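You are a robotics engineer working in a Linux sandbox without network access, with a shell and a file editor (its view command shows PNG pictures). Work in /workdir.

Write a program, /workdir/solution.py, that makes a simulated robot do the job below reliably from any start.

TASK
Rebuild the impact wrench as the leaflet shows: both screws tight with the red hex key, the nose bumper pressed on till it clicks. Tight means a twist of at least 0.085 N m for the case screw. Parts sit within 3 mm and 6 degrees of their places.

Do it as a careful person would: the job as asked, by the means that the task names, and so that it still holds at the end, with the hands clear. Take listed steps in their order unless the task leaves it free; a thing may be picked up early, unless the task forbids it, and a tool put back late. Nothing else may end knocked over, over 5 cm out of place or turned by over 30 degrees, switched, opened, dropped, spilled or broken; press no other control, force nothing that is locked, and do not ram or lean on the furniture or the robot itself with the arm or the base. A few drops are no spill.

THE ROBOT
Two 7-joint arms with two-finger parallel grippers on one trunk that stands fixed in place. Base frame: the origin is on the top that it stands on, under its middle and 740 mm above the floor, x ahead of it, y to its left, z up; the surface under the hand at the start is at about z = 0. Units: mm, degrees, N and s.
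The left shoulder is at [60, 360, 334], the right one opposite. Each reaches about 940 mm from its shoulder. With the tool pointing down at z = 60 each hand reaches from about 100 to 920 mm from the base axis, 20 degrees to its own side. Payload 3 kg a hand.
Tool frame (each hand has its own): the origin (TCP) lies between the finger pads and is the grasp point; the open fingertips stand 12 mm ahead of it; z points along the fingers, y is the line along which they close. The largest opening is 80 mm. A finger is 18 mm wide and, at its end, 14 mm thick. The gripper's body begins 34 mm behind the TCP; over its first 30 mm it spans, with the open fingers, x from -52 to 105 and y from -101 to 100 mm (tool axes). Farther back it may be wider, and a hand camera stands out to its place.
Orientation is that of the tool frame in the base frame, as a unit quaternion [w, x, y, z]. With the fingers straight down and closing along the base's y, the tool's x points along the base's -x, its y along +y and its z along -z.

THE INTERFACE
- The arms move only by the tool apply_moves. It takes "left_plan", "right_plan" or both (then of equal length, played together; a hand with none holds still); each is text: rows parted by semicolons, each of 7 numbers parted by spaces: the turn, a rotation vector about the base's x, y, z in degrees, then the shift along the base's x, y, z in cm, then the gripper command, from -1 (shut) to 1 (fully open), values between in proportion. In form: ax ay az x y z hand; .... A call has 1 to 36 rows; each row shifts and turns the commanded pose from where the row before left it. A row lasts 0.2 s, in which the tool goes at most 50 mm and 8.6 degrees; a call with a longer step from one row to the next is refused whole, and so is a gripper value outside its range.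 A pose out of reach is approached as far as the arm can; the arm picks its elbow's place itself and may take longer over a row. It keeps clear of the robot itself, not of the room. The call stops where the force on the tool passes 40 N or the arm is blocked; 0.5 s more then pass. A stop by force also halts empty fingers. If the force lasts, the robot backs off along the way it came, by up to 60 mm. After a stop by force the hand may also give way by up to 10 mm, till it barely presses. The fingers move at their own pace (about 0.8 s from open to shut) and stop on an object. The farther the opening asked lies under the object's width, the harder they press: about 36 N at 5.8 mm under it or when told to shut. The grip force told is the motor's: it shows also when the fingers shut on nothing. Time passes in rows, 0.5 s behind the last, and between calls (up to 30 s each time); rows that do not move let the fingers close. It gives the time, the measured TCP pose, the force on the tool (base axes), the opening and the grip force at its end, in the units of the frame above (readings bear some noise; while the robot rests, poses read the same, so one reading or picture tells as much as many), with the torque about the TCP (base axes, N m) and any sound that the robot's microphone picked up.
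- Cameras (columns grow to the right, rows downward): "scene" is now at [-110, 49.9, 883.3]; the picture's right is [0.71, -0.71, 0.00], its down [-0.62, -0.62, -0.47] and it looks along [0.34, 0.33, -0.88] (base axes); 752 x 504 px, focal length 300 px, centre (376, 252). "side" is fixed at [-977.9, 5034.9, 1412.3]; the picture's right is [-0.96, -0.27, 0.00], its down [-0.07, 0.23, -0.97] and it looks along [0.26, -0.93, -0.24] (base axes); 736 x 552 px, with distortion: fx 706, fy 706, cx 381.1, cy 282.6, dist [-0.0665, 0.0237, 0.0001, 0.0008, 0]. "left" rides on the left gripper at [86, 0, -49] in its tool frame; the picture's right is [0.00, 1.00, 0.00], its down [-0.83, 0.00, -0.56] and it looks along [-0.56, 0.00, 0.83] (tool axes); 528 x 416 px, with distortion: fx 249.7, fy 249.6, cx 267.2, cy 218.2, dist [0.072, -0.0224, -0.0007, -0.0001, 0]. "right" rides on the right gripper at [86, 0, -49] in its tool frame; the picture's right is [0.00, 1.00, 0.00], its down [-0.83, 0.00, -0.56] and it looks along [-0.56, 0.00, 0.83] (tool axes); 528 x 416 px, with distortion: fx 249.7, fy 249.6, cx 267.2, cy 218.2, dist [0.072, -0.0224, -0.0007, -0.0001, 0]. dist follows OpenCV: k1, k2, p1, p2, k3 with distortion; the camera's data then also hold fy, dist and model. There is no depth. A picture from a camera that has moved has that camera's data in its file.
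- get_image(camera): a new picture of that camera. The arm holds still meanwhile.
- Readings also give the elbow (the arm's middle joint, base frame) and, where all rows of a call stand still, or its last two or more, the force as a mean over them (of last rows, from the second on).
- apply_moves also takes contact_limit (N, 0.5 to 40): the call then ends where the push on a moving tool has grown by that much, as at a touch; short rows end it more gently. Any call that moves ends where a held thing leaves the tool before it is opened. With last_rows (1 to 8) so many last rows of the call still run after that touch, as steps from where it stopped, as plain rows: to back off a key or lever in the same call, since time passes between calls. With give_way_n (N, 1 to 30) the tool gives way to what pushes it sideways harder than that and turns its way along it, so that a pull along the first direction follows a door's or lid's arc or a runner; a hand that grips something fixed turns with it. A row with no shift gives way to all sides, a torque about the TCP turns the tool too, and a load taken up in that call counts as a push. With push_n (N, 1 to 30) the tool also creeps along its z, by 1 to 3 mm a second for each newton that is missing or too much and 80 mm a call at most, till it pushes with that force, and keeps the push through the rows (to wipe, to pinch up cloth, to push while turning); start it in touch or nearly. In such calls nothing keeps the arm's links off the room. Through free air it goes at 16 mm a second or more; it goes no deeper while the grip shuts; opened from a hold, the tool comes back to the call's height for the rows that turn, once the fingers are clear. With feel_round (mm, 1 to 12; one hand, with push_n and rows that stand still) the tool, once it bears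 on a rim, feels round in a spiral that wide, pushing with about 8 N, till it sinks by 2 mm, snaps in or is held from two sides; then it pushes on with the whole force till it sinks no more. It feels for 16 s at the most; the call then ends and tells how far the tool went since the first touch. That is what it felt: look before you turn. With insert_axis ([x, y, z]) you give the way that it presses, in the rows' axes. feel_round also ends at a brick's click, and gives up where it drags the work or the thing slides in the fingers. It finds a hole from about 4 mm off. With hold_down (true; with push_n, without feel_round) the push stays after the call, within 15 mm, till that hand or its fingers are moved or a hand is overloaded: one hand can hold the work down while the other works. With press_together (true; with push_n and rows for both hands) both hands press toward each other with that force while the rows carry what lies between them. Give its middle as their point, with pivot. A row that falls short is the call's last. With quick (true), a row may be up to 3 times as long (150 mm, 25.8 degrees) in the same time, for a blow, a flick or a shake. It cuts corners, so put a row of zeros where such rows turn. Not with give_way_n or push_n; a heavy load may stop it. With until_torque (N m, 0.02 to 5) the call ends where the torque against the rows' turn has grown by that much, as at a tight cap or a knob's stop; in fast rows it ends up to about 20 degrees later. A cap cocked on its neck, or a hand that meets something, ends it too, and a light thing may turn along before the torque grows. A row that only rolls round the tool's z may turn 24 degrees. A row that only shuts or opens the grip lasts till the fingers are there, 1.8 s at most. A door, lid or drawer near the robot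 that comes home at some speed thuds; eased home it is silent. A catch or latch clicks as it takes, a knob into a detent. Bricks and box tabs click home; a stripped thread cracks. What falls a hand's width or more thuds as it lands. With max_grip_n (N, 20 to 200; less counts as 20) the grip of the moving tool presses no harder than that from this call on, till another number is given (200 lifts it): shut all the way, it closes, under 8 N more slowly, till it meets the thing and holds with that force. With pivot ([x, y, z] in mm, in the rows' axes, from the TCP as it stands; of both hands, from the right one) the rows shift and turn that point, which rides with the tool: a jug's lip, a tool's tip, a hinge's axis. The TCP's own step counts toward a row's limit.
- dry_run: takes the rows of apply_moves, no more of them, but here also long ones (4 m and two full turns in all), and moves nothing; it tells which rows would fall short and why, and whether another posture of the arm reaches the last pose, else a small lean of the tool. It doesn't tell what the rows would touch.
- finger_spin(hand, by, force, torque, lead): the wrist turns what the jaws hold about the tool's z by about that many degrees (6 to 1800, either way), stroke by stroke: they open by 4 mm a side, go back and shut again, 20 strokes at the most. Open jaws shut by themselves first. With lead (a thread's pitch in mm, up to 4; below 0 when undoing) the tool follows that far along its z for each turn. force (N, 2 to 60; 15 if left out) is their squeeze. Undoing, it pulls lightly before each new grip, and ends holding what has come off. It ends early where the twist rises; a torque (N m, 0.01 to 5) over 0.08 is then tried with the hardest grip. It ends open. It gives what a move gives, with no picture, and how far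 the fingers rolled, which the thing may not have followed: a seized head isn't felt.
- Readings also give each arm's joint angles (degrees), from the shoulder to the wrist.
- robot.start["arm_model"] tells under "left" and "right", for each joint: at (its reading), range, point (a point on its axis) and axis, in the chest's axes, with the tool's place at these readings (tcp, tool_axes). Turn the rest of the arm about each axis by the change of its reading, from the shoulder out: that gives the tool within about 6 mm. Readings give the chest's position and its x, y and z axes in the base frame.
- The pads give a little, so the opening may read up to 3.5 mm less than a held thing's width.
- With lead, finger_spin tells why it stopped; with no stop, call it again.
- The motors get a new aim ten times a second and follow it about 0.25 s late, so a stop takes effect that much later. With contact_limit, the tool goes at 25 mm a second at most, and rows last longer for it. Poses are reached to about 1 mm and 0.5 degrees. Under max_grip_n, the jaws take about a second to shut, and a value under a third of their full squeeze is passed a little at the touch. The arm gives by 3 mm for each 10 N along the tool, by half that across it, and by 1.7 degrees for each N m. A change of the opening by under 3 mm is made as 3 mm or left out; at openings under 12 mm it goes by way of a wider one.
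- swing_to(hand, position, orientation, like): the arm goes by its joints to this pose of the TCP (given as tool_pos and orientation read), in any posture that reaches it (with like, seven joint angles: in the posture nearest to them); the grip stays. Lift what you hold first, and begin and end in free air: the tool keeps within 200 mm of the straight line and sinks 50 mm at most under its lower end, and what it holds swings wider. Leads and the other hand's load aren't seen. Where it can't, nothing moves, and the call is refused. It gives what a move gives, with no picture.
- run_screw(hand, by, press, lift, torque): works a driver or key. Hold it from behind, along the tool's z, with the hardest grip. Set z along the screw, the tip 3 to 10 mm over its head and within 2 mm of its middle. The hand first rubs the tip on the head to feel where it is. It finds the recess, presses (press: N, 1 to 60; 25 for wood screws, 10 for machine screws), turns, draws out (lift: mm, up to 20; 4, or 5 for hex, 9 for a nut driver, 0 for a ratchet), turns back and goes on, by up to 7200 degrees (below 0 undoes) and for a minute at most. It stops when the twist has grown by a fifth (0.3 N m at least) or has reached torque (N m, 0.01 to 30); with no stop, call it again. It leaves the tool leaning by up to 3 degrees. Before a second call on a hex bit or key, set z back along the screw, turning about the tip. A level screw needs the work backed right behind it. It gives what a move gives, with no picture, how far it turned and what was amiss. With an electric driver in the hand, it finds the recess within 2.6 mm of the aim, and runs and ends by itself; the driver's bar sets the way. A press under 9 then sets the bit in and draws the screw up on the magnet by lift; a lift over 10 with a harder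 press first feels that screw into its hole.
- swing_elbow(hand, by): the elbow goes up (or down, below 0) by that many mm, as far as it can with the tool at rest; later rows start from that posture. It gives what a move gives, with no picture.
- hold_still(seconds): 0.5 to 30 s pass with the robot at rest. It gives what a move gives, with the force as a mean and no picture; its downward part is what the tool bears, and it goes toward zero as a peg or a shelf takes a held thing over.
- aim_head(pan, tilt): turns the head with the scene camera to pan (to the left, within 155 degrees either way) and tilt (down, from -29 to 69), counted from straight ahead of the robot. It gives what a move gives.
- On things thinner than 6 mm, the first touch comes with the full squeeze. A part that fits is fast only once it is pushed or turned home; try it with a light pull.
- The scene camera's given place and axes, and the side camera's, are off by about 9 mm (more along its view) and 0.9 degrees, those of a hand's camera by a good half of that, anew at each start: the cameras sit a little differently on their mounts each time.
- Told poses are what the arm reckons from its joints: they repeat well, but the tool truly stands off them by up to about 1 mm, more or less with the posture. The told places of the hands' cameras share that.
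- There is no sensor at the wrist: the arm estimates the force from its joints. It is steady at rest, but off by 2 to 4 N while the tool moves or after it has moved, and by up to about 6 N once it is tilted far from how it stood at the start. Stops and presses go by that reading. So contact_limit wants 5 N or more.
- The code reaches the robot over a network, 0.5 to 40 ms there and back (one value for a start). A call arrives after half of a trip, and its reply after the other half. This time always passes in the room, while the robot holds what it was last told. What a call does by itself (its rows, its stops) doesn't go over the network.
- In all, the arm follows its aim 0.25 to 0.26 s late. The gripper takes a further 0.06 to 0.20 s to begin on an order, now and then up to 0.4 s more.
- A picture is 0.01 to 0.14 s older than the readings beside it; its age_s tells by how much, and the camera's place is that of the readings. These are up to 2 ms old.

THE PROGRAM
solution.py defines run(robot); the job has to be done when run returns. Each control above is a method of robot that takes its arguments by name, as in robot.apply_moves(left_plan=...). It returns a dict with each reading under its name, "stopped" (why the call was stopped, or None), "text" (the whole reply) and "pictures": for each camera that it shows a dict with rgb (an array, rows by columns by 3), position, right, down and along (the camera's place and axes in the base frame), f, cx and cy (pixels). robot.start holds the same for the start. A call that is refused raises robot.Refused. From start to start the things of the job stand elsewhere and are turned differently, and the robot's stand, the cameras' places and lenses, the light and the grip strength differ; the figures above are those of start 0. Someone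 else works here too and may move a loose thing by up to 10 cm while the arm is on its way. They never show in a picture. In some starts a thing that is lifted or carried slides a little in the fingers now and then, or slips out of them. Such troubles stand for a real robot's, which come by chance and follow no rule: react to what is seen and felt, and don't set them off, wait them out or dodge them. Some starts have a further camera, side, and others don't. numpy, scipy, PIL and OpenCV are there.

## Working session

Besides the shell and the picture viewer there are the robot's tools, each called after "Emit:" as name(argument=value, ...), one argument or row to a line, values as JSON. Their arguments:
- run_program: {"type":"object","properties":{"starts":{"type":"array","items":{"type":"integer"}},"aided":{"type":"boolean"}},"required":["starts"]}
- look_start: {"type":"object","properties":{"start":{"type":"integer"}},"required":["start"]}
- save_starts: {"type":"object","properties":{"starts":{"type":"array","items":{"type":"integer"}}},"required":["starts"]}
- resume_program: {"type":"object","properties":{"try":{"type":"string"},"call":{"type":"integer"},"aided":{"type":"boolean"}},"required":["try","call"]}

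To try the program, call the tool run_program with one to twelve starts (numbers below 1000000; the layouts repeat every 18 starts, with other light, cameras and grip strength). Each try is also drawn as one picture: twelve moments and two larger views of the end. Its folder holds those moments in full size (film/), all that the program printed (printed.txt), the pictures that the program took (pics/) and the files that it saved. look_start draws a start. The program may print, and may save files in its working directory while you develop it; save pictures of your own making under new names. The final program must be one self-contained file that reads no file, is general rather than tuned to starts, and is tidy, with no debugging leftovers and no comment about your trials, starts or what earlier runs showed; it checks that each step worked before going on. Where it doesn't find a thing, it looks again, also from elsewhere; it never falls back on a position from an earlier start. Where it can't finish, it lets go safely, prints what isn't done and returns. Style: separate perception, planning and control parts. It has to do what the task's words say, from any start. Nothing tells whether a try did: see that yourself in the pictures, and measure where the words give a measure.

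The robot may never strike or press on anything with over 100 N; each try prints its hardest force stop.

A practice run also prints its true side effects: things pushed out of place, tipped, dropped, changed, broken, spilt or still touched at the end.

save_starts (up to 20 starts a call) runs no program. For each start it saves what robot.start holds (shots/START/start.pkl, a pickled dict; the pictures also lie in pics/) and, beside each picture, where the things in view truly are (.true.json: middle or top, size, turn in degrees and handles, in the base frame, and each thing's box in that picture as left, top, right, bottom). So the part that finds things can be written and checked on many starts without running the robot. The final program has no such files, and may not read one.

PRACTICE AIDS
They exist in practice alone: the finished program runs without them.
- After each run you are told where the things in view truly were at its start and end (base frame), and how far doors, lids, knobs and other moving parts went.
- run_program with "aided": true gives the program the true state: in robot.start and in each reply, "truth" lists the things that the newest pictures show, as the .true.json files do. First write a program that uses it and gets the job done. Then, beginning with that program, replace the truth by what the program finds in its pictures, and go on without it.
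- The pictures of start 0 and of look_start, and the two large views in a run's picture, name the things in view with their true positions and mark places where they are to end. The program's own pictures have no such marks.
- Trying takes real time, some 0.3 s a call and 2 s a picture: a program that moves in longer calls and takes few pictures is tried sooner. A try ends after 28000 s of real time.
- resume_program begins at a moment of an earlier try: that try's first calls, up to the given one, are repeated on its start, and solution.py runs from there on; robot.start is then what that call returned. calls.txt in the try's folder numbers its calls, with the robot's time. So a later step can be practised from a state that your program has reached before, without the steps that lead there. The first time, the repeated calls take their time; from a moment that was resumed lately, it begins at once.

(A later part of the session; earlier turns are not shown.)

```bash
cd /workdir && cat src/a_head.py src/b_parts.py src/e_ctrl.py
```

```text
"""Rebuild the impact wrench on its jig, following the steps of the leaflet.

Lengths are mm, angles degrees and poses 4 x 4 matrices in the base frame.
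The sections: geometry, shapes, the parts of the job, perception, planning and control.
"""
from copy import copy
from dataclasses import dataclass, field, replace
from functools import cached_property, partial
from itertools import product

import cv2
import numpy as np
from scipy import ndimage
from scipy.spatial import KDTree
from scipy.spatial.transform import Rotation


class Trouble(Exception):
    """A step did not work out."""


class Refusal(Trouble):
    """The robot would not take a call."""


    """A part is not where it was: it has slipped out of the fingers, or someone has moved it."""

    def __init__(self, kind, place):
        super().__init__(f"the {kind.name} does not stay where it is meant to be")
        self.kind, self.place = kind, place


# =============================================================================
# Geometry
# =============================================================================

def pose(xyz=(0, 0, 0), turn=(0, 0, 0)):
    """The pose at xyz, turned by a rotation vector."""
    matrix = np.eye(4)
    matrix[:3, :3] = cv2.Rodrigues(np.radians(np.array(turn, float)))[0]
    matrix[:3, 3] = xyz
    return matrix


def standing(xyz, yaw=0.0):
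    """The pose of an upright thing."""
    return pose(xyz, (0, 0, yaw))


def pointing_down(xyz, yaw=0.0):
    """The pose of a tool that points down, its camera looking toward the bearing yaw."""
    return standing(xyz, yaw) @ pose(turn=(0, 180, 0))


def shifted(matrix, by):
    return pose(by) @ matrix


def raised(matrix, by):
    return shifted(matrix, (0, 0, by))


def inverse(matrix):
    return np.linalg.inv(matrix)


def moved(matrix, points):
    return np.asarray(points, float) @ matrix[:3, :3].T + matrix[:3, 3]


def turn_between(start, end):
    """The rotation vector, about the base axes, that takes one pose to another."""
    return Rotation.from_matrix(end[:3, :3] @ start[:3, :3].T).as_rotvec(degrees=True)


def way_between(start, end):
    """The turn and the shift that take one pose to another."""
    return np.r_[turn_between(start, end), end[:3, 3] - start[:3, 3]]


def yaw_of(matrix):
    """The turn about the vertical, for upright things and for tools that point down."""
    return float(np.degrees(np.arctan2(-matrix[0, 1], matrix[1, 1])))


def tilt_of(matrix):
    return float(np.degrees(np.arccos(np.clip(matrix[2, 2], -1, 1))))


def wrapped(angle, period=360.0):
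    return (angle + period / 2) % period - period / 2


def length(vector):
    return np.linalg.norm(vector, axis=-1)


def apart(a, b):
    """The level distance between two poses."""
    return float(length(a[:2, 3] - b[:2, 3]))


def heading(angle):
    return np.array([np.cos(np.radians(angle)), np.sin(np.radians(angle)), 0.0])


# =============================================================================
# The parts of the job
# =============================================================================

STEEL = Paint((-0.22, -0.34, -0.1), (-0.12, -0.19, 0.9))
SLATE = Paint((-0.23, -0.38, -0.9), (-0.12, -0.22, 0.0))
BLACK = Paint((-0.25, -0.35, -3.0), (0.05, 0.03, -0.65))
GREY = Paint((-0.25, -0.38, -3.0), (-0.04, -0.11, 0.9))
DULL = Paint((-0.25, -0.38, -3.0), (0.03, -0.02, -0.35))
PAPER = Paint((-0.2, -0.3, -0.2), (-0.08, -0.12, 0.8))
BRASS = Paint((-0.1, 0.25, -0.6), (0.12, 1.5, 0.8))
BLUE = Paint((-1.5, -1.5, -1.5), (-0.24, -0.48, 0.3))
TEAL = Paint((-0.42, -0.42, -1.0), (-0.26, -0.24, 0.2))
ORANGE = Paint((0.15, 0.05, -0.7), (0.5, 0.45, 0.6))
PURPLE = Paint((0.1, -1.0, -1.0), (0.5, -0.5, 0.2))
RED = Paint((0.3, -0.35, -2.5), (3.0, -0.02, 0.3))

PIN_RADIUS, PIN_BEARINGS, HOLE_RADIUS = 13.5, (0, 120, 240), 41.0
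PLATE_HEIGHT, BOARD_HEIGHT, RACK_HEIGHT = 70.0, 12.0, 46.0
PLATE_HOLES = (0, HOLE_RADIUS, -1), (0, -HOLE_RADIUS, -1)
KEY_HOLE, SCREW_HOLES = (0, 0, 4), ((0, 75, 4), (0, 125, 4))


def turned(tubes, rims, paint, inside, outside, flanks=()):
    """A round shape of tubes. Its edges and its patch of colour are level circles (radius, z)."""
    patch = Patch(paint, rings(*inside), rings(*outside))
    return Shape(tubes, [circle(radius, z) for radius, z in rims], flanks, [patch])


def hammer_shape():
    body = Tube(25.8, 0, 20, 7.4)
    solids, edges = [body], [circle(25.6, 19.6), circle(7.4, 19.4), circle(25.8, 0.3)]
    for side in (0, 180):
        lug = np.array([14 * heading(side - 23.5)] + [25.3 * heading(side + a) for a in np.linspace(-23.5, 23.5, 5)]
                       + [14 * heading(side + 23.5)])[:, :2]
        solids.append(Prism(lug, 20, 27))
        edges += border(lug, 26.9)
    return Shape(solids, edges, [body], [Patch(STEEL, rings((12, 20), (21, 20)), rings((35, 12)))],
                 turns=range(-90, 90, 10))


def anvil_shape():
    wings, square = rectangle(5.5, 23.6), rectangle(6.3, 6.3)
    collar, shaft = Tube(11, 0, 7.3), Tube(9.25, 7.3, 35.3)
    edges = border(wings, 7.3) + border(wings, 0.2) + border(square, 48.2) + uprights(square, 35.3, 48)
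    edges += [circle(11, 0.2), circle(9.25, 35.3)]
    patch = Patch(BLACK, np.r_[lattice([0], [0], [5, 25, 42]), lattice([0], [-20, -13, 13, 20], [4])],
                  np.r_[lattice([-17, 17], [-17, 0, 17], [3]), lattice([0], [-31, 31], [3])])
    solids = [Prism(wings, 0, 7.3), Prism(square, 35.3, 49), collar, shaft]
    return Shape(solids, edges, [shaft], [patch], range(0, 180, 12), (-10, -5, 0, 5, 10))


def drive_shape():
    """The end of the anvil that stands out of the case, in the anvil's frame."""
    square = rectangle(6.3, 6.3)
    edges = border(square, 48.8) + uprights(square, 35.3, 48) + [circle(9.25, 35.3)]
    return Shape([Prism(square, 35.3, 49), Tube(9.25, 30, 35.3)], edges, turns=range(-45, 45, 5))


def case_shape():
    solids, flanks = [Tube(31, 0, 77), Tube(16, 77, 91, 10.2)], [Tube(31, 2, 70)]
    rims = (30.9, 76.9), (31.1, 73.1), (31, 1.2), (16, 79.5), (16.1, 90.6), (9.95, 91.1)
    edges = [circle(radius, z) for radius, z in rims]
    for side in (1, -1):
        at = (HOLE_RADIUS * side, 0)
        solids += [Tube(7.4, 0, 59.6, at=at), Prism(rectangle(6, 7.4, (35 * side, 0)), 0, 59.6)]
        edges += [circle(7.35, 59.9, at, (-90 * side, 180 - 90 * side)), circle(3.05, 59.4, at, count=24)]
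        edges += [line((31 * side, y, 59.9), (*at[:1], y, 59.9)) for y in (7.35, -7.35)]
        flanks.append(Tube(7.35, 2, 56, at=at))
    patch = Patch(STEEL, rings((25, 78), (13, 90)), rings((50, 75)))
    return Shape(solids, edges, flanks, [patch], turns=range(-90, 90, 6))


def screw_shape():
    edges = [circle(4.65, 71.8), circle(4.7, 65.9), circle(2.75, 71.9), circle(2.6, 0.2)]
    patch = Patch(BLACK, np.r_[lattice([0], [0], [69, 62, 55]), rings((2.5, 70), count=4)], rings((10, 70)))
    return Shape([Tube(4.9, 66, 71.8), Tube(2.9, 0, 66)], edges, [Tube(4.8, 66.5, 71.3), Tube(2.9, 1, 65)], [patch])


def key_shape():
    edges = [line((-33, y, 114.2), (33, y, 114.2), 20) for y in (7.05, -7.05)] + [circle(2.6, 0.2, count=40)]
    edges += [line((x, -4, z), (x, 4, z), 20) for x in (37.4, -37.4) for z in (115.3, 100.2)]
    patch = Patch(RED, lattice([0, -16, 16, -32, 32], [-2, 2], [112]),
                  np.r_[lattice([-25, 0, 25], [-17, 17], [112]), lattice([-47, 47], [0], [112])])
    return Shape([Prism(rectangle(37.6, 7.3), 100.2, 114.4), Tube(2.7, 0, 101)], edges, [Tube(2.85, 1, 80)], [patch],
                 range(0, 180, 10), (-6, -3, 0, 3, 6))


def plate_shape():
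    """The motor's plate with its three pins and two screw holes; its top is at z = 0."""
    middle, ear = 33.8, 8.8
    spread = np.degrees(np.arccos((middle - ear) / HOLE_RADIUS))
    pins = [Tube(2.4, 0, 12, at=PIN_RADIUS * heading(angle)[:2]) for angle in PIN_BEARINGS]
    solids, edges = [Tube(5.2, 0, 10), Tube(middle, -8, 0)] + pins, []
    for side in (90, 270):
        hole = HOLE_RADIUS * heading(side)
        solids.append(Tube(ear, -8, 0, 3.7, hole[:2]))
        edges += [circle(middle, -0.2, arc=(side + spread, side + 180 - spread)), circle(3.75, 0, hole[:2]),
                  circle(ear, -0.2, hole[:2], (side - spread, side + spread))]
        edges += [line(middle * heading(angle) - (0, 0, 0.2), hole + ear * heading(angle) - (0, 0, 0.2))
                  for angle in (side - spread, side + spread)]
    return Shape(solids, edges, turns=(-1, 0, 1))


def jig_shape():
    """The wrench's motor, grip and battery, clamped on their board, in the frame of the plate."""
    board = rectangle(110, 60, (60, 0))
    solids = [Prism(board, -70, -58), Tube(32, -58, -8), Prism(rectangle(56, 18, (78, 0)), -58, -21),
              Prism(rectangle(13, 8, (55, 0)), -58, -13), Prism(rectangle(13, 30, (145.5, 0)), -58, -8),
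              Prism(rectangle(3, 23, (103, 0)), -58, -16), Prism(rectangle(3, 45, (103, 0)), -58, -52)]
    patches = [Patch(STEEL, rings((22, 0), (29, 0)), np.r_[rings((56, 0)), lattice([-41], [-15, 0, 15], [0])]),
               Patch(PURPLE, lattice([140, 151], [-22, 0, 22], [-8]), lattice([145], [-44, 44], [-8]))]
    edges = PLATE.curves + border(board, -58)
    return Shape(solids + PLATE.solids, edges, [], patches, range(0, 360, 8), range(-8, 9, 2))


def rack_shape():
    """The block that holds the key and the screws, in the frame of the key's hole."""
    block = rectangle(18, 85, (0, 60))
    patches = [Patch(TEAL, lattice([11, -11], [10, -18, 40, 100, 138], [46]),
                     np.r_[lattice([-32, 32], [-10, 60, 130], [46]), lattice([-8, 8], [-37, 157], [46])]),
               Patch(RED, rings((2, 116), count=4), lattice([0], [120], [116]))]
    edges = border(block, 46) + [circle(4, 46, hole[:2]) for hole in (KEY_HOLE, *SCREW_HOLES)]
    return Shape([Prism(block, 0, 46), Prism(rectangle(12, 107, (0, 60)), 0, 6)], edges, [], patches,
                 range(0, 360, 6), range(-4, 5, 2))


def leaflet_shape():
    """The leaflet leans back from its foot; its frame is at the middle of that edge."""
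    lean = np.array([[1, 0, 0], [0, 1, 0], [0.51, 0, 1]])
    across = [0, -200, -150, -100, -50, 50, 100, 150, 200]
    patches = [Patch(PAPER, lattice([0], across, [8, 20]) @ lean, lattice([-10, -22], across, [0])),
               Patch(PAPER, *(lattice([0], [-half, half], [8, 30, 60]) @ lean for half in (202, 222)))]
    steps = [Prism(rectangle(96.5 - 8.5 * step, 210, (96.5 + 8.5 * step, 0)), 0, 33.2 * (step + 1))
             for step in range(8)]
    return Shape(steps, patches=patches, yaws=range(-30, 31, 2))


def pads_shape(gap):
    """The edges of the black finger pads that the hand's camera sees, in the tool frame."""
    runs = [((8.1, 2.5, 9.9), (8.1, 9, 9.9), 9), ((8.1, 9.7, 9), (8.1, 9.7, -5), 12),
            ((6, 8.1, -6), (-7, 8.1, -6), 12), ((-8.1, 1.5, -6), (-8.1, 7.5, -6), 8)]
    edges = [line(*(np.add(end, (0, gap / 2, 0)) * (1, side, 1) for end in ends), count)
             for *ends, count in runs for side in (1, -1)]
    return Shape([Tube(1, -100, -99)], edges)


def fingers_shape(gap):
    """What the fingers hide from the hand's camera, in the tool frame."""
    pieces = [(9, 0, 12, -10, 11), (10, 2, 18, -18, 8), (10, 6, 28, -28, -8), (10, 12, 40, -45, -20)]
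    return Shape([Prism(rectangle(half_x, (outer - inner) / 2, (0, side * (gap + inner + outer) / 2)), low, high)
                  for half_x, inner, outer, low, high in pieces for side in (1, -1)])


PLATE = plate_shape()
JIG, RACK, LEAFLET, DRIVE = jig_shape(), rack_shape(), leaflet_shape(), drive_shape()
STAND = Shape([Tube(14, 0, 15), Prism(rectangle(12, 34), 0, 5)])


@dataclass(eq=False)
class Kind:
    """A kind of loose part. Its frame is at the middle of its foot."""
    name: str
    shape: Shape
    width: float            # across the place where it is gripped
    floor: float            # how far above its foot the fingertips stay
    period: float = 0       # the turn after which it looks the same; 0 if it is round
    level: float = 0        # the height of its foot where it waits
    sunk: float = 0         # how deep it stands in its holder there
    turns: tuple = ()       # the only bearings from which it can be gripped, if there are such
    swing: float = 0        # how far it may swing between the pads
    hold: float = 0         # how far along its x it is gripped
    slide: float = 0        # how far off the middle of the pads it is best held
    creep: float = 1        # how readily it shifts between the pads in use
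    part: "Kind" = None     # for a part that has fallen over, its kind when it is upright
    handy: bool = False     # whether one hand is enough to stand it up again

    def __post_init__(self):
        self.fallen, self.part = self.part is not None, self.part or self
        self.height = self.shape.corners[:, 2].max()
        self.reach = self.shape.reach
        self.opening, self.release = self.width + (28 if len(self.turns) > 2 else 16), self.width + 8
        self.close_look = max(40, self.height + 12 - self.floor, self.sunk + 5)
        self.hovers = (max(120 - self.floor - self.level, self.close_look + 25), self.close_look + 25,
                       max(self.close_look, self.sunk + 20))


GEAR = Kind("planet gear",
            turned([Tube(7.8, 0, 9.7, 2.9)], [(2.5, 9.8), (7.55, 10.1)], BRASS, [(5, 9.5)], [(15, 5)]), 16.3, 1.5)
SPINDLE = Kind("ring gear spindle",
               turned([Tube(26.9, 0, 16.2), Tube(6.9, 16, 60.5), Tube(3.8, 60, 67.8)],
                      [(26.9, 16.2), (26.8, 1), (2.75, 68)],
                      SLATE, [(13, 16), (22, 16)], [(36, 8)], [Tube(6.8, 16, 60)]), 13.9, 36, swing=10)
SEAT = Kind("spring seat",
            turned([Tube(17.9, 0, 2.7), Tube(10.4, 2.7, 12, 7.4)], [(17.85, 2.6), (10.3, 12.3), (7.2, 11.8)],
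                   STEEL, [(14.5, 3), (9, 12)], [(25, 2)]), 21.4, 5)
SPRING = Kind("hammer spring",
              turned([Tube(16.1, 0, 20.4, 13)], [(15.95, 20.4), (12.85, 20.3), (16, 3.15)],
                     BLUE, [(14.5, 19), (14.5, 10)], [(25, 10)], [Tube(16, 2, 19)]), 33, 8)
HAMMER = Kind("striking hammer", hammer_shape(), 52, 3, 180)
ANVIL = Kind("square drive anvil", anvil_shape(), 18.4, 14, 180, swing=10)
WASHER = Kind("thrust washer",
              turned([Tube(17.8, 0, 3, 10.2)], [(17.7, 3.3), (10.2, 3.5)], ORANGE, [(14, 3)], [(24, 3), (4, 3)]),
              36, -3.5, level=12, sunk=4, swing=66)
CASE = Kind("hammer case", case_shape(), 32, 80.5, 180, swing=10)
SCREW = Kind("case screw", screw_shape(), 10, 63, level=4, sunk=42, swing=14, slide=3)
KEY = Kind("red hex key", key_shape(), 15, 98, 180, level=4, sunk=42, turns=(0, 180), swing=10, creep=3)
BUMPER = Kind("nose bumper",
              turned([Tube(21.3, 0, 11.6, 16.4)], [(21.35, 11.6), (16.1, 12), (21.2, 1.8)],
                     BLACK, [(19, 11), (19, 3)], [(29, 6), (5, 3)], [Tube(21, 0, 11)]), 43, 1.5)
COUNTS = {GEAR: 3, SPINDLE: 1, SEAT: 1, SPRING: 1, HAMMER: 1, ANVIL: 1, WASHER: 1, CASE: 1, SCREW: 2, KEY: 1, BUMPER: 1}


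def fallen(part, width, floor, shape, turns=(0, 180), handy=False):
    """The kind of a part as it lies after a fall."""
    return Kind(f"fallen {part.name}", shape, width, floor, 360 * bool(turns), turns=turns, part=part, handy=handy)


def fallen_screw():
    patch = Patch(BLACK, lattice([0], [0], [36, 3, 14, 25, 47, 58, 69]),
                  np.r_[lattice([0], [-9, 9], [10, 35, 60]), lattice([0], [0], [-7, 79])])
    whole = Shape(SCREW.shape.solids, SCREW.shape.curves, SCREW.shape.flanks, [patch])
    return fallen(SCREW, 6, 0.7, Fallen(whole, 88.3, 0, (0, 0, 36), turns=(-3, 0, 3, 177, 180, 183)), ASKEW)


def fallen_keys():
    """The key lies flat, is propped on one end of its handle, or stands on its handle."""
    neck = Tube(5.6, 83, 96)
    edges = [line((-31, y, z), (31, y, z), 20) for y in (6, -6) for z in (97, 115)] + [circle(2.6, 0.2, count=16)]
    edges += [line((x, y, 101), (x, y, 112)) for x in (37.4, -37.4) for y in (7.1, -7.1)] + [circle(4.5, 82, count=16)]
    edges += [line((x, -4, z), (x, 4, z)) for x in (37.4, -37.4) for z in (98.5, 114.5)]
    whole = partial(Shape, [*KEY.shape.solids, neck], edges, [*KEY.shape.flanks, neck])
    flat = [Patch(DULL, lattice([0], [0], [65, 10, 25, 45, 78]), lattice([-10, 10], [0], [20, 45, 70])),
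            Patch(RED, lattice([0, -15, 15, -32, 32], [0], [107]), lattice([-25, 25], [0], [88, 125]))]
    propped = [Patch(RED, lattice([-27, -34, -15, 0, 15], [0], [107]), lattice([-34], [-25, 25], [107])),
               Patch(DULL, lattice([0], [0], [10, 25, 40, 55]), lattice([0], [-10, 10], [15, 45]))]
    headlong = [Patch(RED, np.r_[lattice([0], [5], [100]), lattice([-33, -20, 20, 33], [-3, 3], [101])],
                      lattice([-32, 32], [-14, 14], [105]))]
    return [fallen(KEY, 6, 1, Fallen(whole(flat), 90, 90, (0, 0, 65)), ASKEW),
            fallen(KEY, 15, 60, Fallen(whole(propped), 69.5, 0, (-27, 0, 107))),
            fallen(KEY, 6, 80, Fallen(whole(headlong), 180, 90, (0, 0, 0), turns=range(-8, 9, 2)))]


def fallen_spindle():
    solids = SPINDLE.shape.solids
    patch = Patch(GREY, np.r_[lattice([0, -18], [0, -18, 18], [8]), lattice([0], [0], [40, 50, 60])],
                  np.r_[lattice([0], [-35, 35], [8]), lattice([0], [-16, 16], [45, 60])])
    whole = Shape(solids, [circle(26.9, 16.2), circle(26.9, 0), circle(3.8, 67.8)], solids[:2], [patch])
    return fallen(SPINDLE, 54, 14, Fallen(whole, 115, 0, (0, 0, 8)))


def fallen_anvil():
    patch = Patch(BLACK, np.r_[lattice([0], [0], [20, 10, 30, 42]), lattice([0], [-20, -13, 13, 20], [4])],
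                  np.r_[lattice([0], [-18, 18], [20, 30, 42]), lattice([0], [0], [-9, 57])])
    edges = ANVIL.shape.curves + uprights(rectangle(5.5, 23.6), 0, 7.3)
    whole = Shape(ANVIL.shape.solids, edges, ANVIL.shape.flanks, [patch])
    shape = Fallen(whole, 93.6, 0, (0, 0, 24), range(0, 360, 6), range(-12, 13, 4), (-13, -6.5, 6.5, 13))
    return fallen(ANVIL, ANVIL.width, 1, shape, handy=True)


def fallen_case():
    """The case can roll till one of its ears meets the bench, so only its round edges count."""
    patch = Patch(GREY, np.r_[lattice([0], [0], [45, 5, 88]), lattice([-26, 26], [0], [6, 70])],
                  np.r_[lattice([-32, 32], [0], [92]), lattice([-20, 20], [0], [-22]), lattice([0], [0], [112])])
    whole = Shape(CASE.shape.solids, CASE.shape.curves[:6], [Tube(31, 2, 72), Tube(16, 78, 90)], [patch])
    shape = Fallen(whole, 90, 90, (0, 0, 45), range(0, 360, 15), range(0, 360, 6))
    return replace(fallen(CASE, CASE.width, 19, shape, handy=True), hold=44.5)


def on_its_rim(part, paint, radius, height, bore):
    """A round part that stands like a wheel."""
    tube, inner, outer = Tube(radius, 0, height, bore), 0.82 * radius, radius + 5.5
    inside = np.r_[lattice([-inner], [0], [height / 2]), lattice([0], [-inner, inner], [height / 2]),
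                   lattice([-0.6 * radius], [-0.6 * radius, 0.6 * radius], [0.3 * height, 0.7 * height])]
    outside = np.r_[lattice([0], [-outer, outer], [0.2 * height, 0.8 * height]),
                    lattice([-inner], [0], [-0.6 * radius, height + 0.6 * radius])]
    edges = [circle(rim, z) for rim in (radius, bore) for z in (0, height)]
    whole = Shape([tube], edges, [tube], [Patch(paint, inside, outside)])
    shape = Fallen(whole, 90, 0, (0, 0, height / 2), range(0, 180, 15), range(-30, 31, 6))
    return fallen(part, part.width, max(1, radius - 8.7), shape, handy=True)


def upside_down(part, radius, floor):
    """A steel part that shows the flat underside of its widest tube."""
    patch = Patch(GREY, rings((10, 0), (radius - 3, 0)), rings((radius + 8, 0)))
    whole = Shape(part.shape.solids, [circle(radius, 0.6), circle(7.4, 0.4)], part.shape.flanks, [patch])
    return fallen(part, 2 * radius, floor, Fallen(whole, 180, 0, (0, 0, 0), (0,), (0,)), ())


# The fingers turn a thin rod into line as they shut, so it can also be gripped askew.
ASKEW = (0, 180, 22, -22, 158, -158, 45, -45, 135, -135)
FALLEN = [fallen_screw(), *fallen_keys(), fallen_spindle(), fallen_anvil(), fallen_case(),
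          on_its_rim(GEAR, BRASS, 7.95, 10, 2.6), on_its_rim(SPRING, BLUE, 15.9, 20.4, 13),
          on_its_rim(HAMMER, GREY, 25.8, 20, 7.4), on_its_rim(BUMPER, BLACK, 21.3, 11.8, 16.2),
          upside_down(HAMMER, 25.8, 13), upside_down(SEAT, 17.9, 4)]


# =============================================================================
# Control
# =============================================================================

class Link:
    """The robot, with its newest readings."""

    def __init__(self, robot):
        self.robot = robot
        self.readings = dict(robot.start)
        self.sounds = []

    @property
    def clicked(self):
        return any("snap" in sound or "click" in sound for sound in self.sounds)

    def call(self, name, **arguments):
        try:
            reply = getattr(self.robot, name)(**arguments)
        except self.robot.Refused as refusal:
            raise Refusal(f"{name} was refused: {refusal}") from refusal
        self.readings.update(reply)
        self.sounds += [reply["heard"]] if reply.get("heard") else []
        return reply


class Hand:
    """The moves of one arm and its gripper."""

    def __init__(self, link, side):
        self.link, self.side = link, side
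        self.kinematics = Kinematics(link.readings["arm_model"][side], link.readings["chest position"])
        self.planner = ArmPlanner(self.kinematics)
        self.opening = self.gap
        self.load = None
        self.aimed = self.pose

    def reading(self, name):
        return np.array(self.link.readings[f"{self.side}_{name}"], float)

    @property
    def pose(self):
        w, x, y, z = self.reading("orientation")
        return pose(self.reading("tool_pos"), Rotation.from_quat([x, y, z, w]).as_rotvec(degrees=True))

    @property
    def joints(self):
        return self.reading("joint angles")

    @property
    def gap(self):
        return float(self.reading("finger_gap"))

    @property
    def held_pose(self):
        return self.pose @ inverse(self.load.grip)

    def call(self, name, **arguments):
        """Make a move, and make sure afterwards that what was held is still there."""
        reply = self.link.call(name, **arguments)
        if self.load and (self.gap < max(2, self.load.kind.width - 5) or "left the tool" in (reply["stopped"] or "")):
            load, self.load = self.load, None
            self.set_fingers(load.kind.release)
            raise Gone(load.kind, self.pose)
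        return reply

    def shut_on(self, thing):
        """Shut the fingers on a thing. Whether they hold it."""
        self.set_fingers(0)
        if not -4.5 < self.gap - thing.kind.width < 2 or self.gap < 2:
            self.set_fingers(thing.kind.opening)
            return False
        self.load = Load(thing, inverse(settled(thing, self.pose)))
        return True

    def plan(self, rows):
        """The argument that plays rows of (turn, shift) with the present grip."""
        grip = np.clip(self.opening / 40 - 1, -1, 1)
        text = "; ".join(" ".join(f"{value:.4f}" for value in (*row[:3], *row[3:] / 10, grip)) for row in rows)
        return {f"{self.side}_plan": text}

    def play(self, rows, **options):
        rows = np.array(rows, float).reshape(-1, 6)
        for first in range(0, len(rows), 36):
            reply = self.call("apply_moves", **self.plan(rows[first:first + 36]), **options)
            if reply["stopped"]:
                break
        return reply

    def rows_through(self, targets, step):
        """Rows shift the arm's aim. After a free move that lies nearer to the last target than the reading does."""
        rows, start = [], self.pose
        miss = way_between(start, self.aimed)
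        if length(miss[:3]) < 1 and length(miss[3:]) < 1.5:
            start = nudged(start, 0.6 * np.roll(miss, 3))
        for target, stride in zip(targets, np.broadcast_to(step, len(targets))):
            way = way_between(start, target)
            count = int(max(1, np.ceil(length(way[:3]) / 8), np.ceil(length(way[3:]) / stride)))
            rows += [way / count] * count
            start = target
        return rows

    def glide(self, *targets, step=20.0, **options):
        """Move in straight lines through poses, step mm a row; each leg may have its own step."""
        rows, self.aimed = self.rows_through(targets, step), targets[-1]
        return self.play(rows, **options)

    def settle(self, target):
        """Take out the error that is left at the end of a move, if it is more than the arm's usual one."""
        miss = way_between(self.pose, target)
        if length(miss[:3]) > 0.8 or length(miss[3:]) > 1.1:
            self.glide(target)

    def can_glide(self, *targets):
        rows = np.array(self.rows_through(targets, 40))
        rows = [some.sum(0) for some in np.array_split(rows, min(36, len(rows)))]
        reply = self.link.call("dry_run", **self.plan(rows))
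        return "would fall short" not in reply["text"]

    def swing(self, joints, tool=None):
        """Go to a posture joint by joint, in pieces that keep near a straight line."""
        start, end = self.pose, self.kinematics.tool(joints) if tool is None else tool
        half = (self.joints + joints) / 2
        middle, small = self.kinematics.tool(half)[:3, 3], np.abs(joints - self.joints).max() < 20
        if small or (length(middle - (start + end)[:3, 3] / 2) < 130 and middle[2] > min(start[2, 3], end[2, 3]) - 30):
            x, y, z, w = Rotation.from_matrix(end[:3, :3]).as_quat()
            try:
                reply = self.call("swing_to", hand=self.side, position=end[:3, 3].tolist(),
                                  orientation=[float(v) for v in (w, x, y, z)], like=[float(q) for q in joints])
                if reply["stopped"]:
                    raise Trouble(f"the {self.side} arm was stopped: {reply['stopped']}")
                return
            except Refusal:
                if small:
                    self.planner.barred.append(joints)
                    raise
        self.swing(half)
        self.swing(joints, tool)

    def set_fingers(self, opening, **options):
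        self.opening = opening
        return self.play(np.zeros((2, 6)), **options)
```

```bash
cd /workdir && mkdir -p dev/src_v9 && cp src/* dev/src_v9/ && sync && cat dev/trace.py dev/mk.sh dev/lg.sh dev/kl.sh dev/ed.py dev/res.py && cat src/c_eyes.py
```

```text
# ---- development only: logging
import pickle,time,functools
np.set_printoptions(precision=1,suppress=True,linewidth=170)
LOG=open('log.txt','w'); STATE=dict(n=0,tag='',depth=0,t=0)
def log(*a): print('%6.1f'%STATE['t'],'  '*STATE['depth'],*a,file=LOG,flush=True)
def brief(x):
    if isinstance(x,np.ndarray) and x.shape==(4,4): return '<%.1f %.1f %.1f y%.1f t%.1f>'%(*x[:3,3],yaw_of(x),min(tilt_of(x),180-tilt_of(x)))
    if isinstance(x,Thing): return x.kind.name.split()[-1]+brief(x.pose)
    if isinstance(x,Kind): return x.name
    if isinstance(x,Hand): return x.side
    if isinstance(x,Reach): return 'Reach(%s %s hover%.0f c%.0f q%s)'%(x.side,brief(x.tool),length(x.hover[:3,3]-x.tool[:3,3]),x.cost,x.joints.round())
    if isinstance(x,Seat): return 'seat'+brief(x.pose)
    if isinstance(x,Shape): return 'shape'
    if isinstance(x,dict): return 'reply'
    if isinstance(x,(list,tuple)): return '['+' '.join(map(brief,x))+']'
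    if isinstance(x,float): return '%.2f'%x
    return str(x)[:90]
def traced(cls,*names):
    for name in names:
        def wrap(f,name=name):
            def g(self,*a,**k):
                log('>',name,*map(brief,a)); STATE['depth']+=1; old=STATE['tag']; STATE['tag']=name+''.join('_'+x.kind.name.split()[-1] for x in [(y.load and y.load.thing) if isinstance(y,Hand) else y for y in a] if isinstance(x,Thing))[:12]
                try: r=f(self,*a,**k)
                except Exception as e: log('!!',name,repr(e)); raise
                finally: STATE['depth']-=1; STATE['tag']=old
                if r is not None: log('<',name,brief(r))
                return r
            return g
        if hasattr(cls,name): setattr(cls,name,wrap(getattr(cls,name)))
_call=Link.call
def call(self,name,**k):
    STATE['n']+=1
    try: r=_call(self,name,**k)
    except Exception as e: log('#%d'%STATE['n'],name,'REFUSED',str(e)[:300]); raise
    R=self.readings; STATE['t']=R['time']
    side=k.get('hand') or ('left' if 'left_plan' in k else 'right' if 'right_plan' in k else None)
    if name=='get_image':
        d={a:b for a,b in R.items() if a not in('pictures',)}; d['pic']=r['pictures'][k['camera']]; d['cam']=k['camera']; d.update(STATE.get('extra',lambda:{})())
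        pickle.dump(d,open('%04d_%s.pkl'%(STATE['n'],STATE['tag']),'wb'))
    elif name=='dry_run':
        if 'short' in r['text']: log('#%d dry'%STATE['n'],r['text'][:260].replace('\n',' | '))
    elif side:
        rest=[l for l in r['text'].split('\n') if not l.startswith(('chest','head','left_','right_','time','left m','right m','left j','right j'))]
        w,x,y,z=R[side+'_orientation']; T=pose(R[side+'_tool_pos'],Rotation.from_quat([x,y,z,w]).as_rotvec(degrees=True))
        log('#%d'%STATE['n'],name[:5],side[0],brief(T),'F',np.array(R[side+'_contact_force']),'gap',R[side+'_finger_gap'],{a:b for a,b in k.items() if a not in('hand','left_plan','right_plan','position','orientation','like','insert_axis')} or '',
            'dq%.0f'%np.abs(np.array(k['like'])-R[side+'_joint angles']).max() if 'like' in k else '',' | '.join(rest).replace('the force on the tool changed by as much as was asked','TOUCH').split('; the commanded pose')[0][:500])
    return r
Link.call=call
traced(Mover,'take','grasp','make_room','set_down','bring','insert','let_go','draw_out','put','lay_down','pass_over','take_fallen','stand_up')
traced(Worker,'fit','tighten','return_key','survey','calibrate','search','press_bumper','true_anvil')
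traced(Eyes,'find','aim','seated','drive')
KINDS={k.name:k for k in COUNTS}
def truth_of(kind,where):
    T=[t for t in STATE['link'].readings.get('truth',[]) if t['name']==kind.name]
    if not T: return ''
    c=moved(where,(0,0,kind.height/2)); t=min(T,key=lambda t:length(c-t['centre']))
    return 'err%s yaw%.0f tilt%.0f'%(c-t['centre'],wrapped(yaw_of(where)-t['yaw'],180)*bool(kind.period),t['tilt'])
def wrapf(name,after):
    f=globals()[name]
    def g(*a,**k):
        r=f(*a,**k); after(r,*a,**k); return r
    globals()[name]=g
def wrapm(cls,name,after):
    f=getattr(cls,name)
    def g(*a,**k):
        r=f(*a,**k); after(r,*a,**k); return r
    setattr(cls,name,g)
NAMES={k.shape:k for k in COUNTS}
def _m(r,view,shape,guess,*a,**k):
    if not STATE.get('quiet'): log('measure',NAMES[shape].name if shape in NAMES else 'fixture','m%.2f'%r[1],np.roll(way_between(guess,r[0]),3),truth_of(NAMES[shape],r[0]) if shape in NAMES else brief(r[0]))
wrapf('measure',_m)
wrapm(Eyes,'correct_grip',lambda f,e,view,hand:log('grip m%.2f'%f.match,f.values,truth_of(hand.load.kind,view.tool@inverse(hand.load.grip))))
wrapm(Eyes,'refind_grip',lambda f,e,views,hand:log('REGRIP m%.2f'%f.match,f.values,truth_of(hand.load.kind,views[-1].tool@inverse(hand.load.grip))))
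wrapm(Eyes,'true_camera',lambda r,e,views:log('camera',r,views[0].source.offset,brief(e.bench.plate)))
_stock=Eyes.take_stock
def stock(self,*a):
    old=list(self.bench.things); STATE['quiet']=True; r=_stock(self,*a); STATE['quiet']=False
    for t in old:
        if t not in self.bench.things: log('STOCK -',brief(t))
    for t in self.bench.things:
        if t not in old: log('STOCK +',brief(t),truth_of(t.kind,t.pose) if old else '')
    if r: log('LEADS',brief(r))
    return r
Eyes.take_stock=stock
_init=Worker.__init__
def init(w,robot):
    _init(w,robot); STATE['link']=w.link; STATE['w']=w
    STATE['extra']=lambda:dict(things=[(t.kind.name,t.pose.copy(),t.fitted) for t in w.bench.things],held={s:(h.load.kind.name,h.load.grip.copy(),copy(h.load.thing.pose)) for s,h in w.hands.items() if h.load},
        fixtures={n:w.bench.fixtures[globals()[n]] for n in ('JIG','RACK','LEAFLET','STAND') if globals()[n] in w.bench.fixtures},cams={s:(c.offset.copy(),c.wood) for s,c in w.eyes.cameras.items()})
Worker.__init__=init
for _c in (Trouble,Gone):
    def _i(self,*a,_o=_c.__init__): _o(self,*a); type(self) is Refusal or print('t%.0f #%d'%(STATE['t'],STATE['n']),type(self).__name__,self)
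    _c.__init__=_i

def true_thing(kind,where):
    T=[t for t in STATE['link'].readings.get('truth',[]) if t['name']==kind.name]
    c=moved(where,(0,0,kind.height/2))
    return min(T,key=lambda t:length(c-t['centre'])) if T else None
def _lined(target,w,hand,seat,*_):
    kind=hand.load.kind; t=true_thing(kind,hand.held_pose); v=STATE.get('view'); y0=STATE.get('y0')
    if t and seat.landmark and seat.base is not RACK and y0 is not None:
        err=moved(v.tool@inverse(hand.load.grip),(0,0,kind.height/2))-t['centre']; goal=target@inverse(hand.load.grip)
        spots=[np.array((285,y0,0))+d for d in ([PIN_RADIUS*heading(a) for a in PIN_BEARINGS] if kind is GEAR else [(0,41,0),(0,-41,0)] if kind in(SCREW,KEY) else [(0,0,0)])]
        miss=min(((goal[:3,3]-err-s)[:2] for s in spots),key=length); R=target[:2,:2]
        log('MISS',kind.name.split()[-1],hand.side[0],'%.2f'%length(miss),'tool %.2f %.2f'%tuple(R.T@miss),'grip %.2f %.2f'%tuple(R.T@-err[:2]),'tilt %.1f'%t['tilt'])
wrapm(Mover,'line_up',_lined)
def _looked(v,e,hand):
    STATE['view']=v
    for t in STATE['link'].readings.get('truth',[]):
        if t['name']=='thrust washer' and 'y0' not in STATE: STATE['y0']=round((t['centre'][1]+125)/50)*50
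wrapm(Eyes,'look',_looked)

wrapm(Planner,'level_way',lambda r,p,hand,way:log('LEVEL',r and len(r),len(way),'dq%.0f'%np.abs(way[-1]-hand.joints).max()))
wrapm(Planner,'way',lambda r,p,hand,joints:hand.load and log('WAY',len(r),(joints-hand.joints).round()))
#!/bin/bash
# mk.sh [extra...] : traced build
cd /workdir; cat src/a_head.py src/b_shapes.py src/b_parts.py src/c_vision.py src/c_eyes.py src/d_plan.py src/e_ctrl.py src/f_work.py dev/trace.py $(for e in "$@"; do echo dev/$e.py; done) > solution.py; python3 -c "import ast;ast.parse(open('solution.py').read())"
#!/bin/bash
# lg.sh run t0 t1 [width]
grep -v -e '> park' -e swing -e '> aim' -e '< aim' -e '> find' -e '< find' -e '< take' -e '< grasp' -e '> bring' -e '< bring' -e '> insert' -e '< insert' -e 'let_go' -e '> seated' -e '< seated' -e '> take' -e '!! take' -e '!! fit' /workdir/runs/$1*/log.txt | awk -v a=${2:-0} -v b=${3:-99999} '$1>=a && $1<=b' | sed -e "s/'contact_limit'/cl/; s/  */ /g; s/'push_n'/push/; s/'feel_round'/feel/; s/the [a-z]* tool went since the first touch/went/; s/stopped in row [0-9]* ([a-z]* hand)//; s/apply //; s/measure /M /; s/\.0\b//g; s/\. / /g; s/stops so far: [0-9]*, the hardest at [0-9]* N//; s/{'by.*15}//; s/^ //; s/^\([0-9]*\)\.[0-9]/\1/; s/-0\([] >]\)/0\1/g; s/\[ /[/g; s/: TOUCH/T/" | cut -c1-${4:-170}
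#!/bin/bash
# kl.sh run t0 t1 : short log
bash /workdir/dev/lg.sh $1 $2 $3 ${4:-150} | grep -v -e WAY -e LEVEL -e ' M ' -e 'dry ' -e 'draw_out'
V='/workdir/src/c_vision.py'; Y='/workdir/src/c_eyes.py'; W='/workdir/src/f_work.py'; C='/workdir/src/e_ctrl.py'; P='/workdir/src/d_plan.py'; B='/workdir/src/b_parts.py'; S='/workdir/src/b_shapes.py'; A='/workdir/src/a_head.py'; T='/workdir/dev/trace.py'
def sub(f,a,b,n=1):
    s=open(f).read(); assert s.count(a)>=1,(f,a); open(f,'w').write(s.replace(a,b) if n==0 else s.replace(a,b,n))
def span(f,a,z,b):
    """replace from a up to (not including) z; z None = to the end"""
    s=open(f).read(); i=s.index(a); j=len(s) if z is None else s.index(z,i+1); open(f,'w').write(s[:i]+b+s[j:])
# res.py pkl first_step [last_step]: writes dev/x_res.py, a run() that starts from the logged state
import sys,glob,pickle,base64
d=pickle.load(open(glob.glob('/workdir/runs/'+sys.argv[1]+'*.pkl')[0],'rb'))
s=base64.b64encode(pickle.dumps({k:d[k] for k in('things','held','fixtures','cams')})).decode()
open('/workdir/dev/x_res.py','w').write('''
import base64
_D=pickle.loads(base64.b64decode(%r))
def _restore(w):
    for s,(o,wood) in _D['cams'].items(): w.eyes.cameras[s].offset=o; w.eyes.cameras[s].wood=wood
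    w.bench.fixtures={globals()[n]:p for n,p in _D['fixtures'].items()}
    w.bench.things=[Thing(KINDS[n],p,f) for n,p,f in _D['things']]
    for s,(n,g,p) in _D['held'].items(): w.hands[s].load=Load(Thing(KINDS[n],p),inverse(g)); w.hands[s].opening=0
    STATE['y0']=round(w.bench.plate[1,3]/50)*50
_steps=Worker.steps
Worker.steps=lambda w:(_restore(w),_steps(w)[%s:%s])[1]
'''%(s,sys.argv[2],sys.argv[3] if len(sys.argv)>3 else ''))


class Eyes:
    """Takes pictures with the hands' cameras, and keeps what is known of the bench up to date."""

    SURE = 0.33

    def __init__(self, link, bench):
        self.link, self.bench = link, bench
        self.cameras = {"left": Camera(), "right": Camera()}

    def look(self, hand):
        picture = self.link.call("get_image", camera=hand.side)["pictures"][hand.side]
        return View(picture, self.cameras[hand.side], hand.gap)

    @staticmethod
    def pads(view):
        return Sighting(view, pads_shape(view.gap), lambda values: inverse(view.camera_at(values)) @ view.tool)

    def place_camera(self, views):
        """Find where a camera sits from where it shows the finger pads, which are the same in all its views."""
        starts = [(0, 0, depth, 0, 0, roll) for depth in range(-32, 33) for roll in (-1, 0, 1)]
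        start = best_overlay(self.pads(steady(views)), starts, square(16, 0.8))
        sightings = [self.pads(view) for view in views]
        fit = fit_edges(sightings, start, (5, 5, 8, 0.3, 0.3, 0.5), np.zeros(6), (4, 3, 2, 1.5, 1.5))
        if fit.match < 0.6:
            raise Trouble("a hand's camera does not show its fingers")
        views[0].source.offset = fit.values

    def true_camera(self, views):
        """Find how a camera is turned from pictures of the plate, taken all round one upright axis."""
        camera, plate = views[0].source, self.bench.plate
        seen = [measure(view, PLATE, plate, [], 7, (-2, 0, 2))[0] for view in views]

        def place(view, values):
            return inverse(view.camera_at(values)) @ nudged(plate, values[6:])

        sightings = [Sighting(view, PLATE, partial(place, view), view.screens) for view in views]
        sightings.append(self.pads(views[0]))
        sigmas, prior = (5, 5, 8, 0.6, 0.6, 0.6, 5, 5, 0.4, 0.01, 0.01, 2), np.zeros(12)
        start = np.r_[camera.offset, np.mean([where[:3, 3] for where in seen], 0) - plate[:3, 3], 0, 0, 0]
        fit = fit_edges(sightings, start, sigmas, prior, (6, 5, 4, 3, 2, 1.5, 1.5))
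        if fit.match < 0.5:
            return False
        camera.offset = fit.values[:6]
        self.bench.fixtures[JIG] = nudged(plate, fit.values[6:] * (1, 1, 0, 0, 0, 1))
        return True

    def find_fixtures(self, views):
        """Find the jig, the rack and the leaflet. Whether all three are known now."""
        for shape, level in ((JIG, PLATE_HEIGHT), (RACK, 0), (LEAFLET, 0)):
            found = [judge(views, shape, guess, [], 12, shape.turns) for guess in likely_poses(views, shape, level, 2)]
            where, merit = max(found, key=lambda entry: entry[1], default=(None, 0))
            if merit > self.SURE:
                self.bench.fixtures[shape] = where
        return all(shape in self.bench.fixtures for shape in (JIG, RACK, LEAFLET))

    def guesses(self, views, kind, area):
        """The poses at which parts of a kind may stand. One that has been carried may have dropped on a fixture."""
        bench, count = self.bench, COUNTS[kind.part] + 3
        poses = likely_poses(views, kind.shape, kind.level, count, area)
        if kind is WASHER and STAND in bench.fixtures:
            poses = [where for where in poses if apart(where, bench.fixtures[STAND]) < 6]
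            poses += likely_poses(views, kind.shape, 0, 2, area)
        if kind in (SCREW, KEY):
            holes = moved(bench.fixtures[RACK], SCREW_HOLES if kind is SCREW else [KEY_HOLE, *SCREW_HOLES])
            return [standing(hole, yaw_of(min(poses, key=lambda where: length(where[:3, 3] - hole))))
                    for hole in holes if poses]
        fixtures = Room([column for shape, where in bench.fixtures.items() if shape is not STAND
                         for column in shape.columns(where)])
        for level in (BOARD_HEIGHT, RACK_HEIGHT) if kind.part in bench.carried else ():
            poses += [where for where in likely_poses(views, kind.shape, level, count, area)
                      if fixtures.distance(where[:3, 3] - (0, 0, 1)) < 0]
        return [where for where in poses if fixtures.distance(where[:3, 3] + (0, 0, 4)) > 3]

    def is_gone(self, views, thing):
        """Whether the pictures show the place of a thing from above, and show it empty."""
        top = moved(thing.pose, thing.kind.shape.patches[0].inside)
        screens = self.bench.screens(thing.pose, thing)

        def is_clear(eye):
            return not any(shape.hides(moved(inverse(where), top), moved(inverse(where), eye)).any()
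                           for shape, where in screens)

        above = [view for view in views if apart(view.camera, thing.pose) < view.camera[2, 3] - top[0, 2]]
        showing = [view for view in above if view.shows(top).all() and is_clear(view.camera[:3, 3])]
        return bool(showing) and paint_share(showing, thing.kind.shape.patches[0].paint, top)[0] < 0.2

    def merit_needed(self, views, kind, where):
        """How sure a find has to be: more so if it is one too many, or in a place that has misled before."""
        if min(length(view.camera[:3, 3] - where[:3, 3]) for view in views) > 520:
            return 1
        if kind.part not in self.bench.missing():
            return 1 if kind.fallen else 0.5
        doubts = sum(thing.kind is kind and apart(where, thing.pose) < 15 for thing in self.bench.doubted)
        return self.SURE + 0.06 * (kind.fallen + doubts)

    def take_stock(self, views, area=BENCH):
        """Forget the loose parts that are not where they were, and add those that stand in new places.

        Gives the poses at which a part that is still missing may be, the likeliest first.
        """
        bench, found, leads = self.bench, [], []
        bench.things = [thing for thing in bench.things if thing.fitted or not self.is_gone(views, thing)]
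        fitted = [thing.kind for thing in bench.fitted()]
        kinds = [kind for kind, count in COUNTS.items() if fitted.count(kind) < count]
        for kind in kinds + [kind for kind in FALLEN if kind.part in bench.carried and kind.part in bench.missing()]:
            for guess in self.guesses(views, kind, area):
                if all(apart(guess, thing.pose) > 8 for thing in bench.things):
                    span = 8 if kind.fallen else 5
                    found.append((*judge(views, kind.shape, guess, bench.screens(guess), span, kind.shape.turns), kind))
        for where, merit, kind in sorted(found, key=lambda entry: -entry[1]):
            if any(apart(where, thing.pose) < (kind.width + thing.kind.width) / 2 - 2 for thing in bench.things):
                continue
            if merit > self.merit_needed(views, kind, where):
                bench.things.append(Thing(kind, where))
            elif merit > 0.2 and all(apart(where, lead) > 50 for _, lead in leads):
                leads.append((kind.part, where))
        return [where for kind, where in leads if kind in bench.missing()]

    def find(self, hand, thing, others=False):
        """Look where a loose thing is, and at the others round it if asked. Whether it is still there."""
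        view, shape = self.look(hand), thing.kind.shape
        turns = shape.turns if thing.kind.fallen else (-5, 0, 5) if thing.kind.period else (0,)
        where, match = measure(view, shape, thing.pose, self.bench.screens(thing.pose, thing), 5, turns, by_colour=True)
        colour = colour_match([view], shape, where[None, :3, 3], yaw_of(where))[0]
        if match * (0.5 + colour) > 0.38:
            thing.pose = view.trusted(thing.pose, where)
        else:
            self.bench.doubt(thing)
        if others or thing not in self.bench.things:
            self.take_stock([view], thing.pose[:2, 3] + [[-150], [150]])
        return thing in self.bench.things

    @staticmethod
    def held(view, load, screens=()):
        return Sighting(view, load.kind.shape, lambda values: inverse(view.camera) @ view.tool @ load.place(values),
                        [*view.screens, *screens])

    def correct_grip(self, view, hand):
        """Find how the held thing lies between the fingers: about as it was taken, unless it has slid or swung."""
        load, kind = hand.load, hand.load.kind
        sighting = self.held(view, load, self.bench.screens(view.tool))
        sigmas = (0.5 * kind.creep, 0.4, 1.5, 0.4, kind.creep if kind.swing else 0.3, 1.0 if kind.period else 0.01)
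        fit = fit_edges([sighting], load.slide, sigmas, np.zeros(6))
        swings = [(0, 0, 0, 0, swing, 0) for swing in np.arange(-kind.swing, kind.swing + 1, 2)]
        aside = np.arange(-4, 4.1) if kind.swing else (-1, -0.5, 0, 0.5, 1)
        start = best_overlay(sighting, swings, lattice(aside, [0], np.arange(-4 if kind.swing else -1, 9, 0.5)))
        slid = fit_edges([sighting], start, sigmas, start * (bool(kind.swing), 0, 1, 0, 1, 0))
        if slid.match > max(0.4, fit.match + 0.08) and slid.support > 1.25 * fit.support:
            hand.load = Load(load.thing, load.place(slid.values))
            return slid
        if fit.match > 0.3:
            load.slide = fit.values
        return fit

    def refind_grip(self, views, hand):
        """Find anew how a long thing lies in the fingers, from pictures in which it has different backgrounds."""
        sighting = self.held(steady(views), hand.load)
        shifts, sigmas = lattice(np.arange(-5, 6), [0], np.arange(-4, 10, 0.5)), (1.5, 0.4, 1.5, 1, 2, 1)
        starts = [best_overlay(sighting, [(0, 0, 0, roll, swing, 0) for roll in (-4, -2, 0, 2, 4)], shifts)
                  for swing in range(-20, 21, 2)]
        fit = max((fit_edges([sighting], start, sigmas) for start in [hand.load.slide, *starts]),
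                  key=lambda fit: fit.support - length(fit.values[:3]))
        if fit.match > 0.4:
            hand.load = Load(hand.load.thing, hand.load.place(fit.values))
        return fit

    def drift(self, view, landmark, screens):
        """The small move from where a landmark was thought to be to where this view shows it.

        The plate is fixed and was measured about as well before, so it counts half.
        """
        shape, where = landmark
        others = [(thing.kind.shape, thing.pose) for thing in self.bench.fitted() if thing.kind.shape is not shape]
        seen, match = measure(view, shape, where, screens + others, 4, (-1, 0, 1), 0.7)
        share = 0 if match < 0.3 else 0.5 if shape is PLATE else 1
        return nudged(where, share * np.roll(way_between(where, seen), 3) * (1, 1, 0, 0, 0, 1)) @ inverse(where)

    def aim(self, hand, goal, landmark):
        """The pose of the tool that puts the held thing at its goal."""
        view = self.look(hand)
        self.correct_grip(view, hand)
        if landmark:
            goal = self.drift(view, landmark, [(hand.load.kind.shape, view.tool @ inverse(hand.load.grip))]) @ goal
        return goal @ hand.load.grip

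    def seated(self, hand, kind, where):
        """The pose of a part if it is seen near a pose on the motor, upright and fully down, else None."""
        turns = (-8, -4, 0, 4, 8) if kind.period else (0,)
        view, patch = self.look(hand), kind.shape.patches[0]
        seen, match = measure(view, kind.shape, where, self.bench.screens(where), 2.4, turns, 1, 1.5)
        colour = paint_share([view], patch.paint, moved(seen, patch.inside))[0]
        if match * (1 + colour) > 0.76 and abs(seen[2, 3] - where[2, 3]) < 2.5 and tilt_of(seen) < 5:
            return standing((*seen[:2, 3], where[2, 3]), yaw_of(seen))
        return None

    def drive(self, hand, where):
        """The pose near a guess at which the anvil's square drive is seen, or None."""
        seen, match = measure(self.look(hand), DRIVE, where, [], 4, DRIVE.turns, 1)
        return seen if match > 0.45 else None
```

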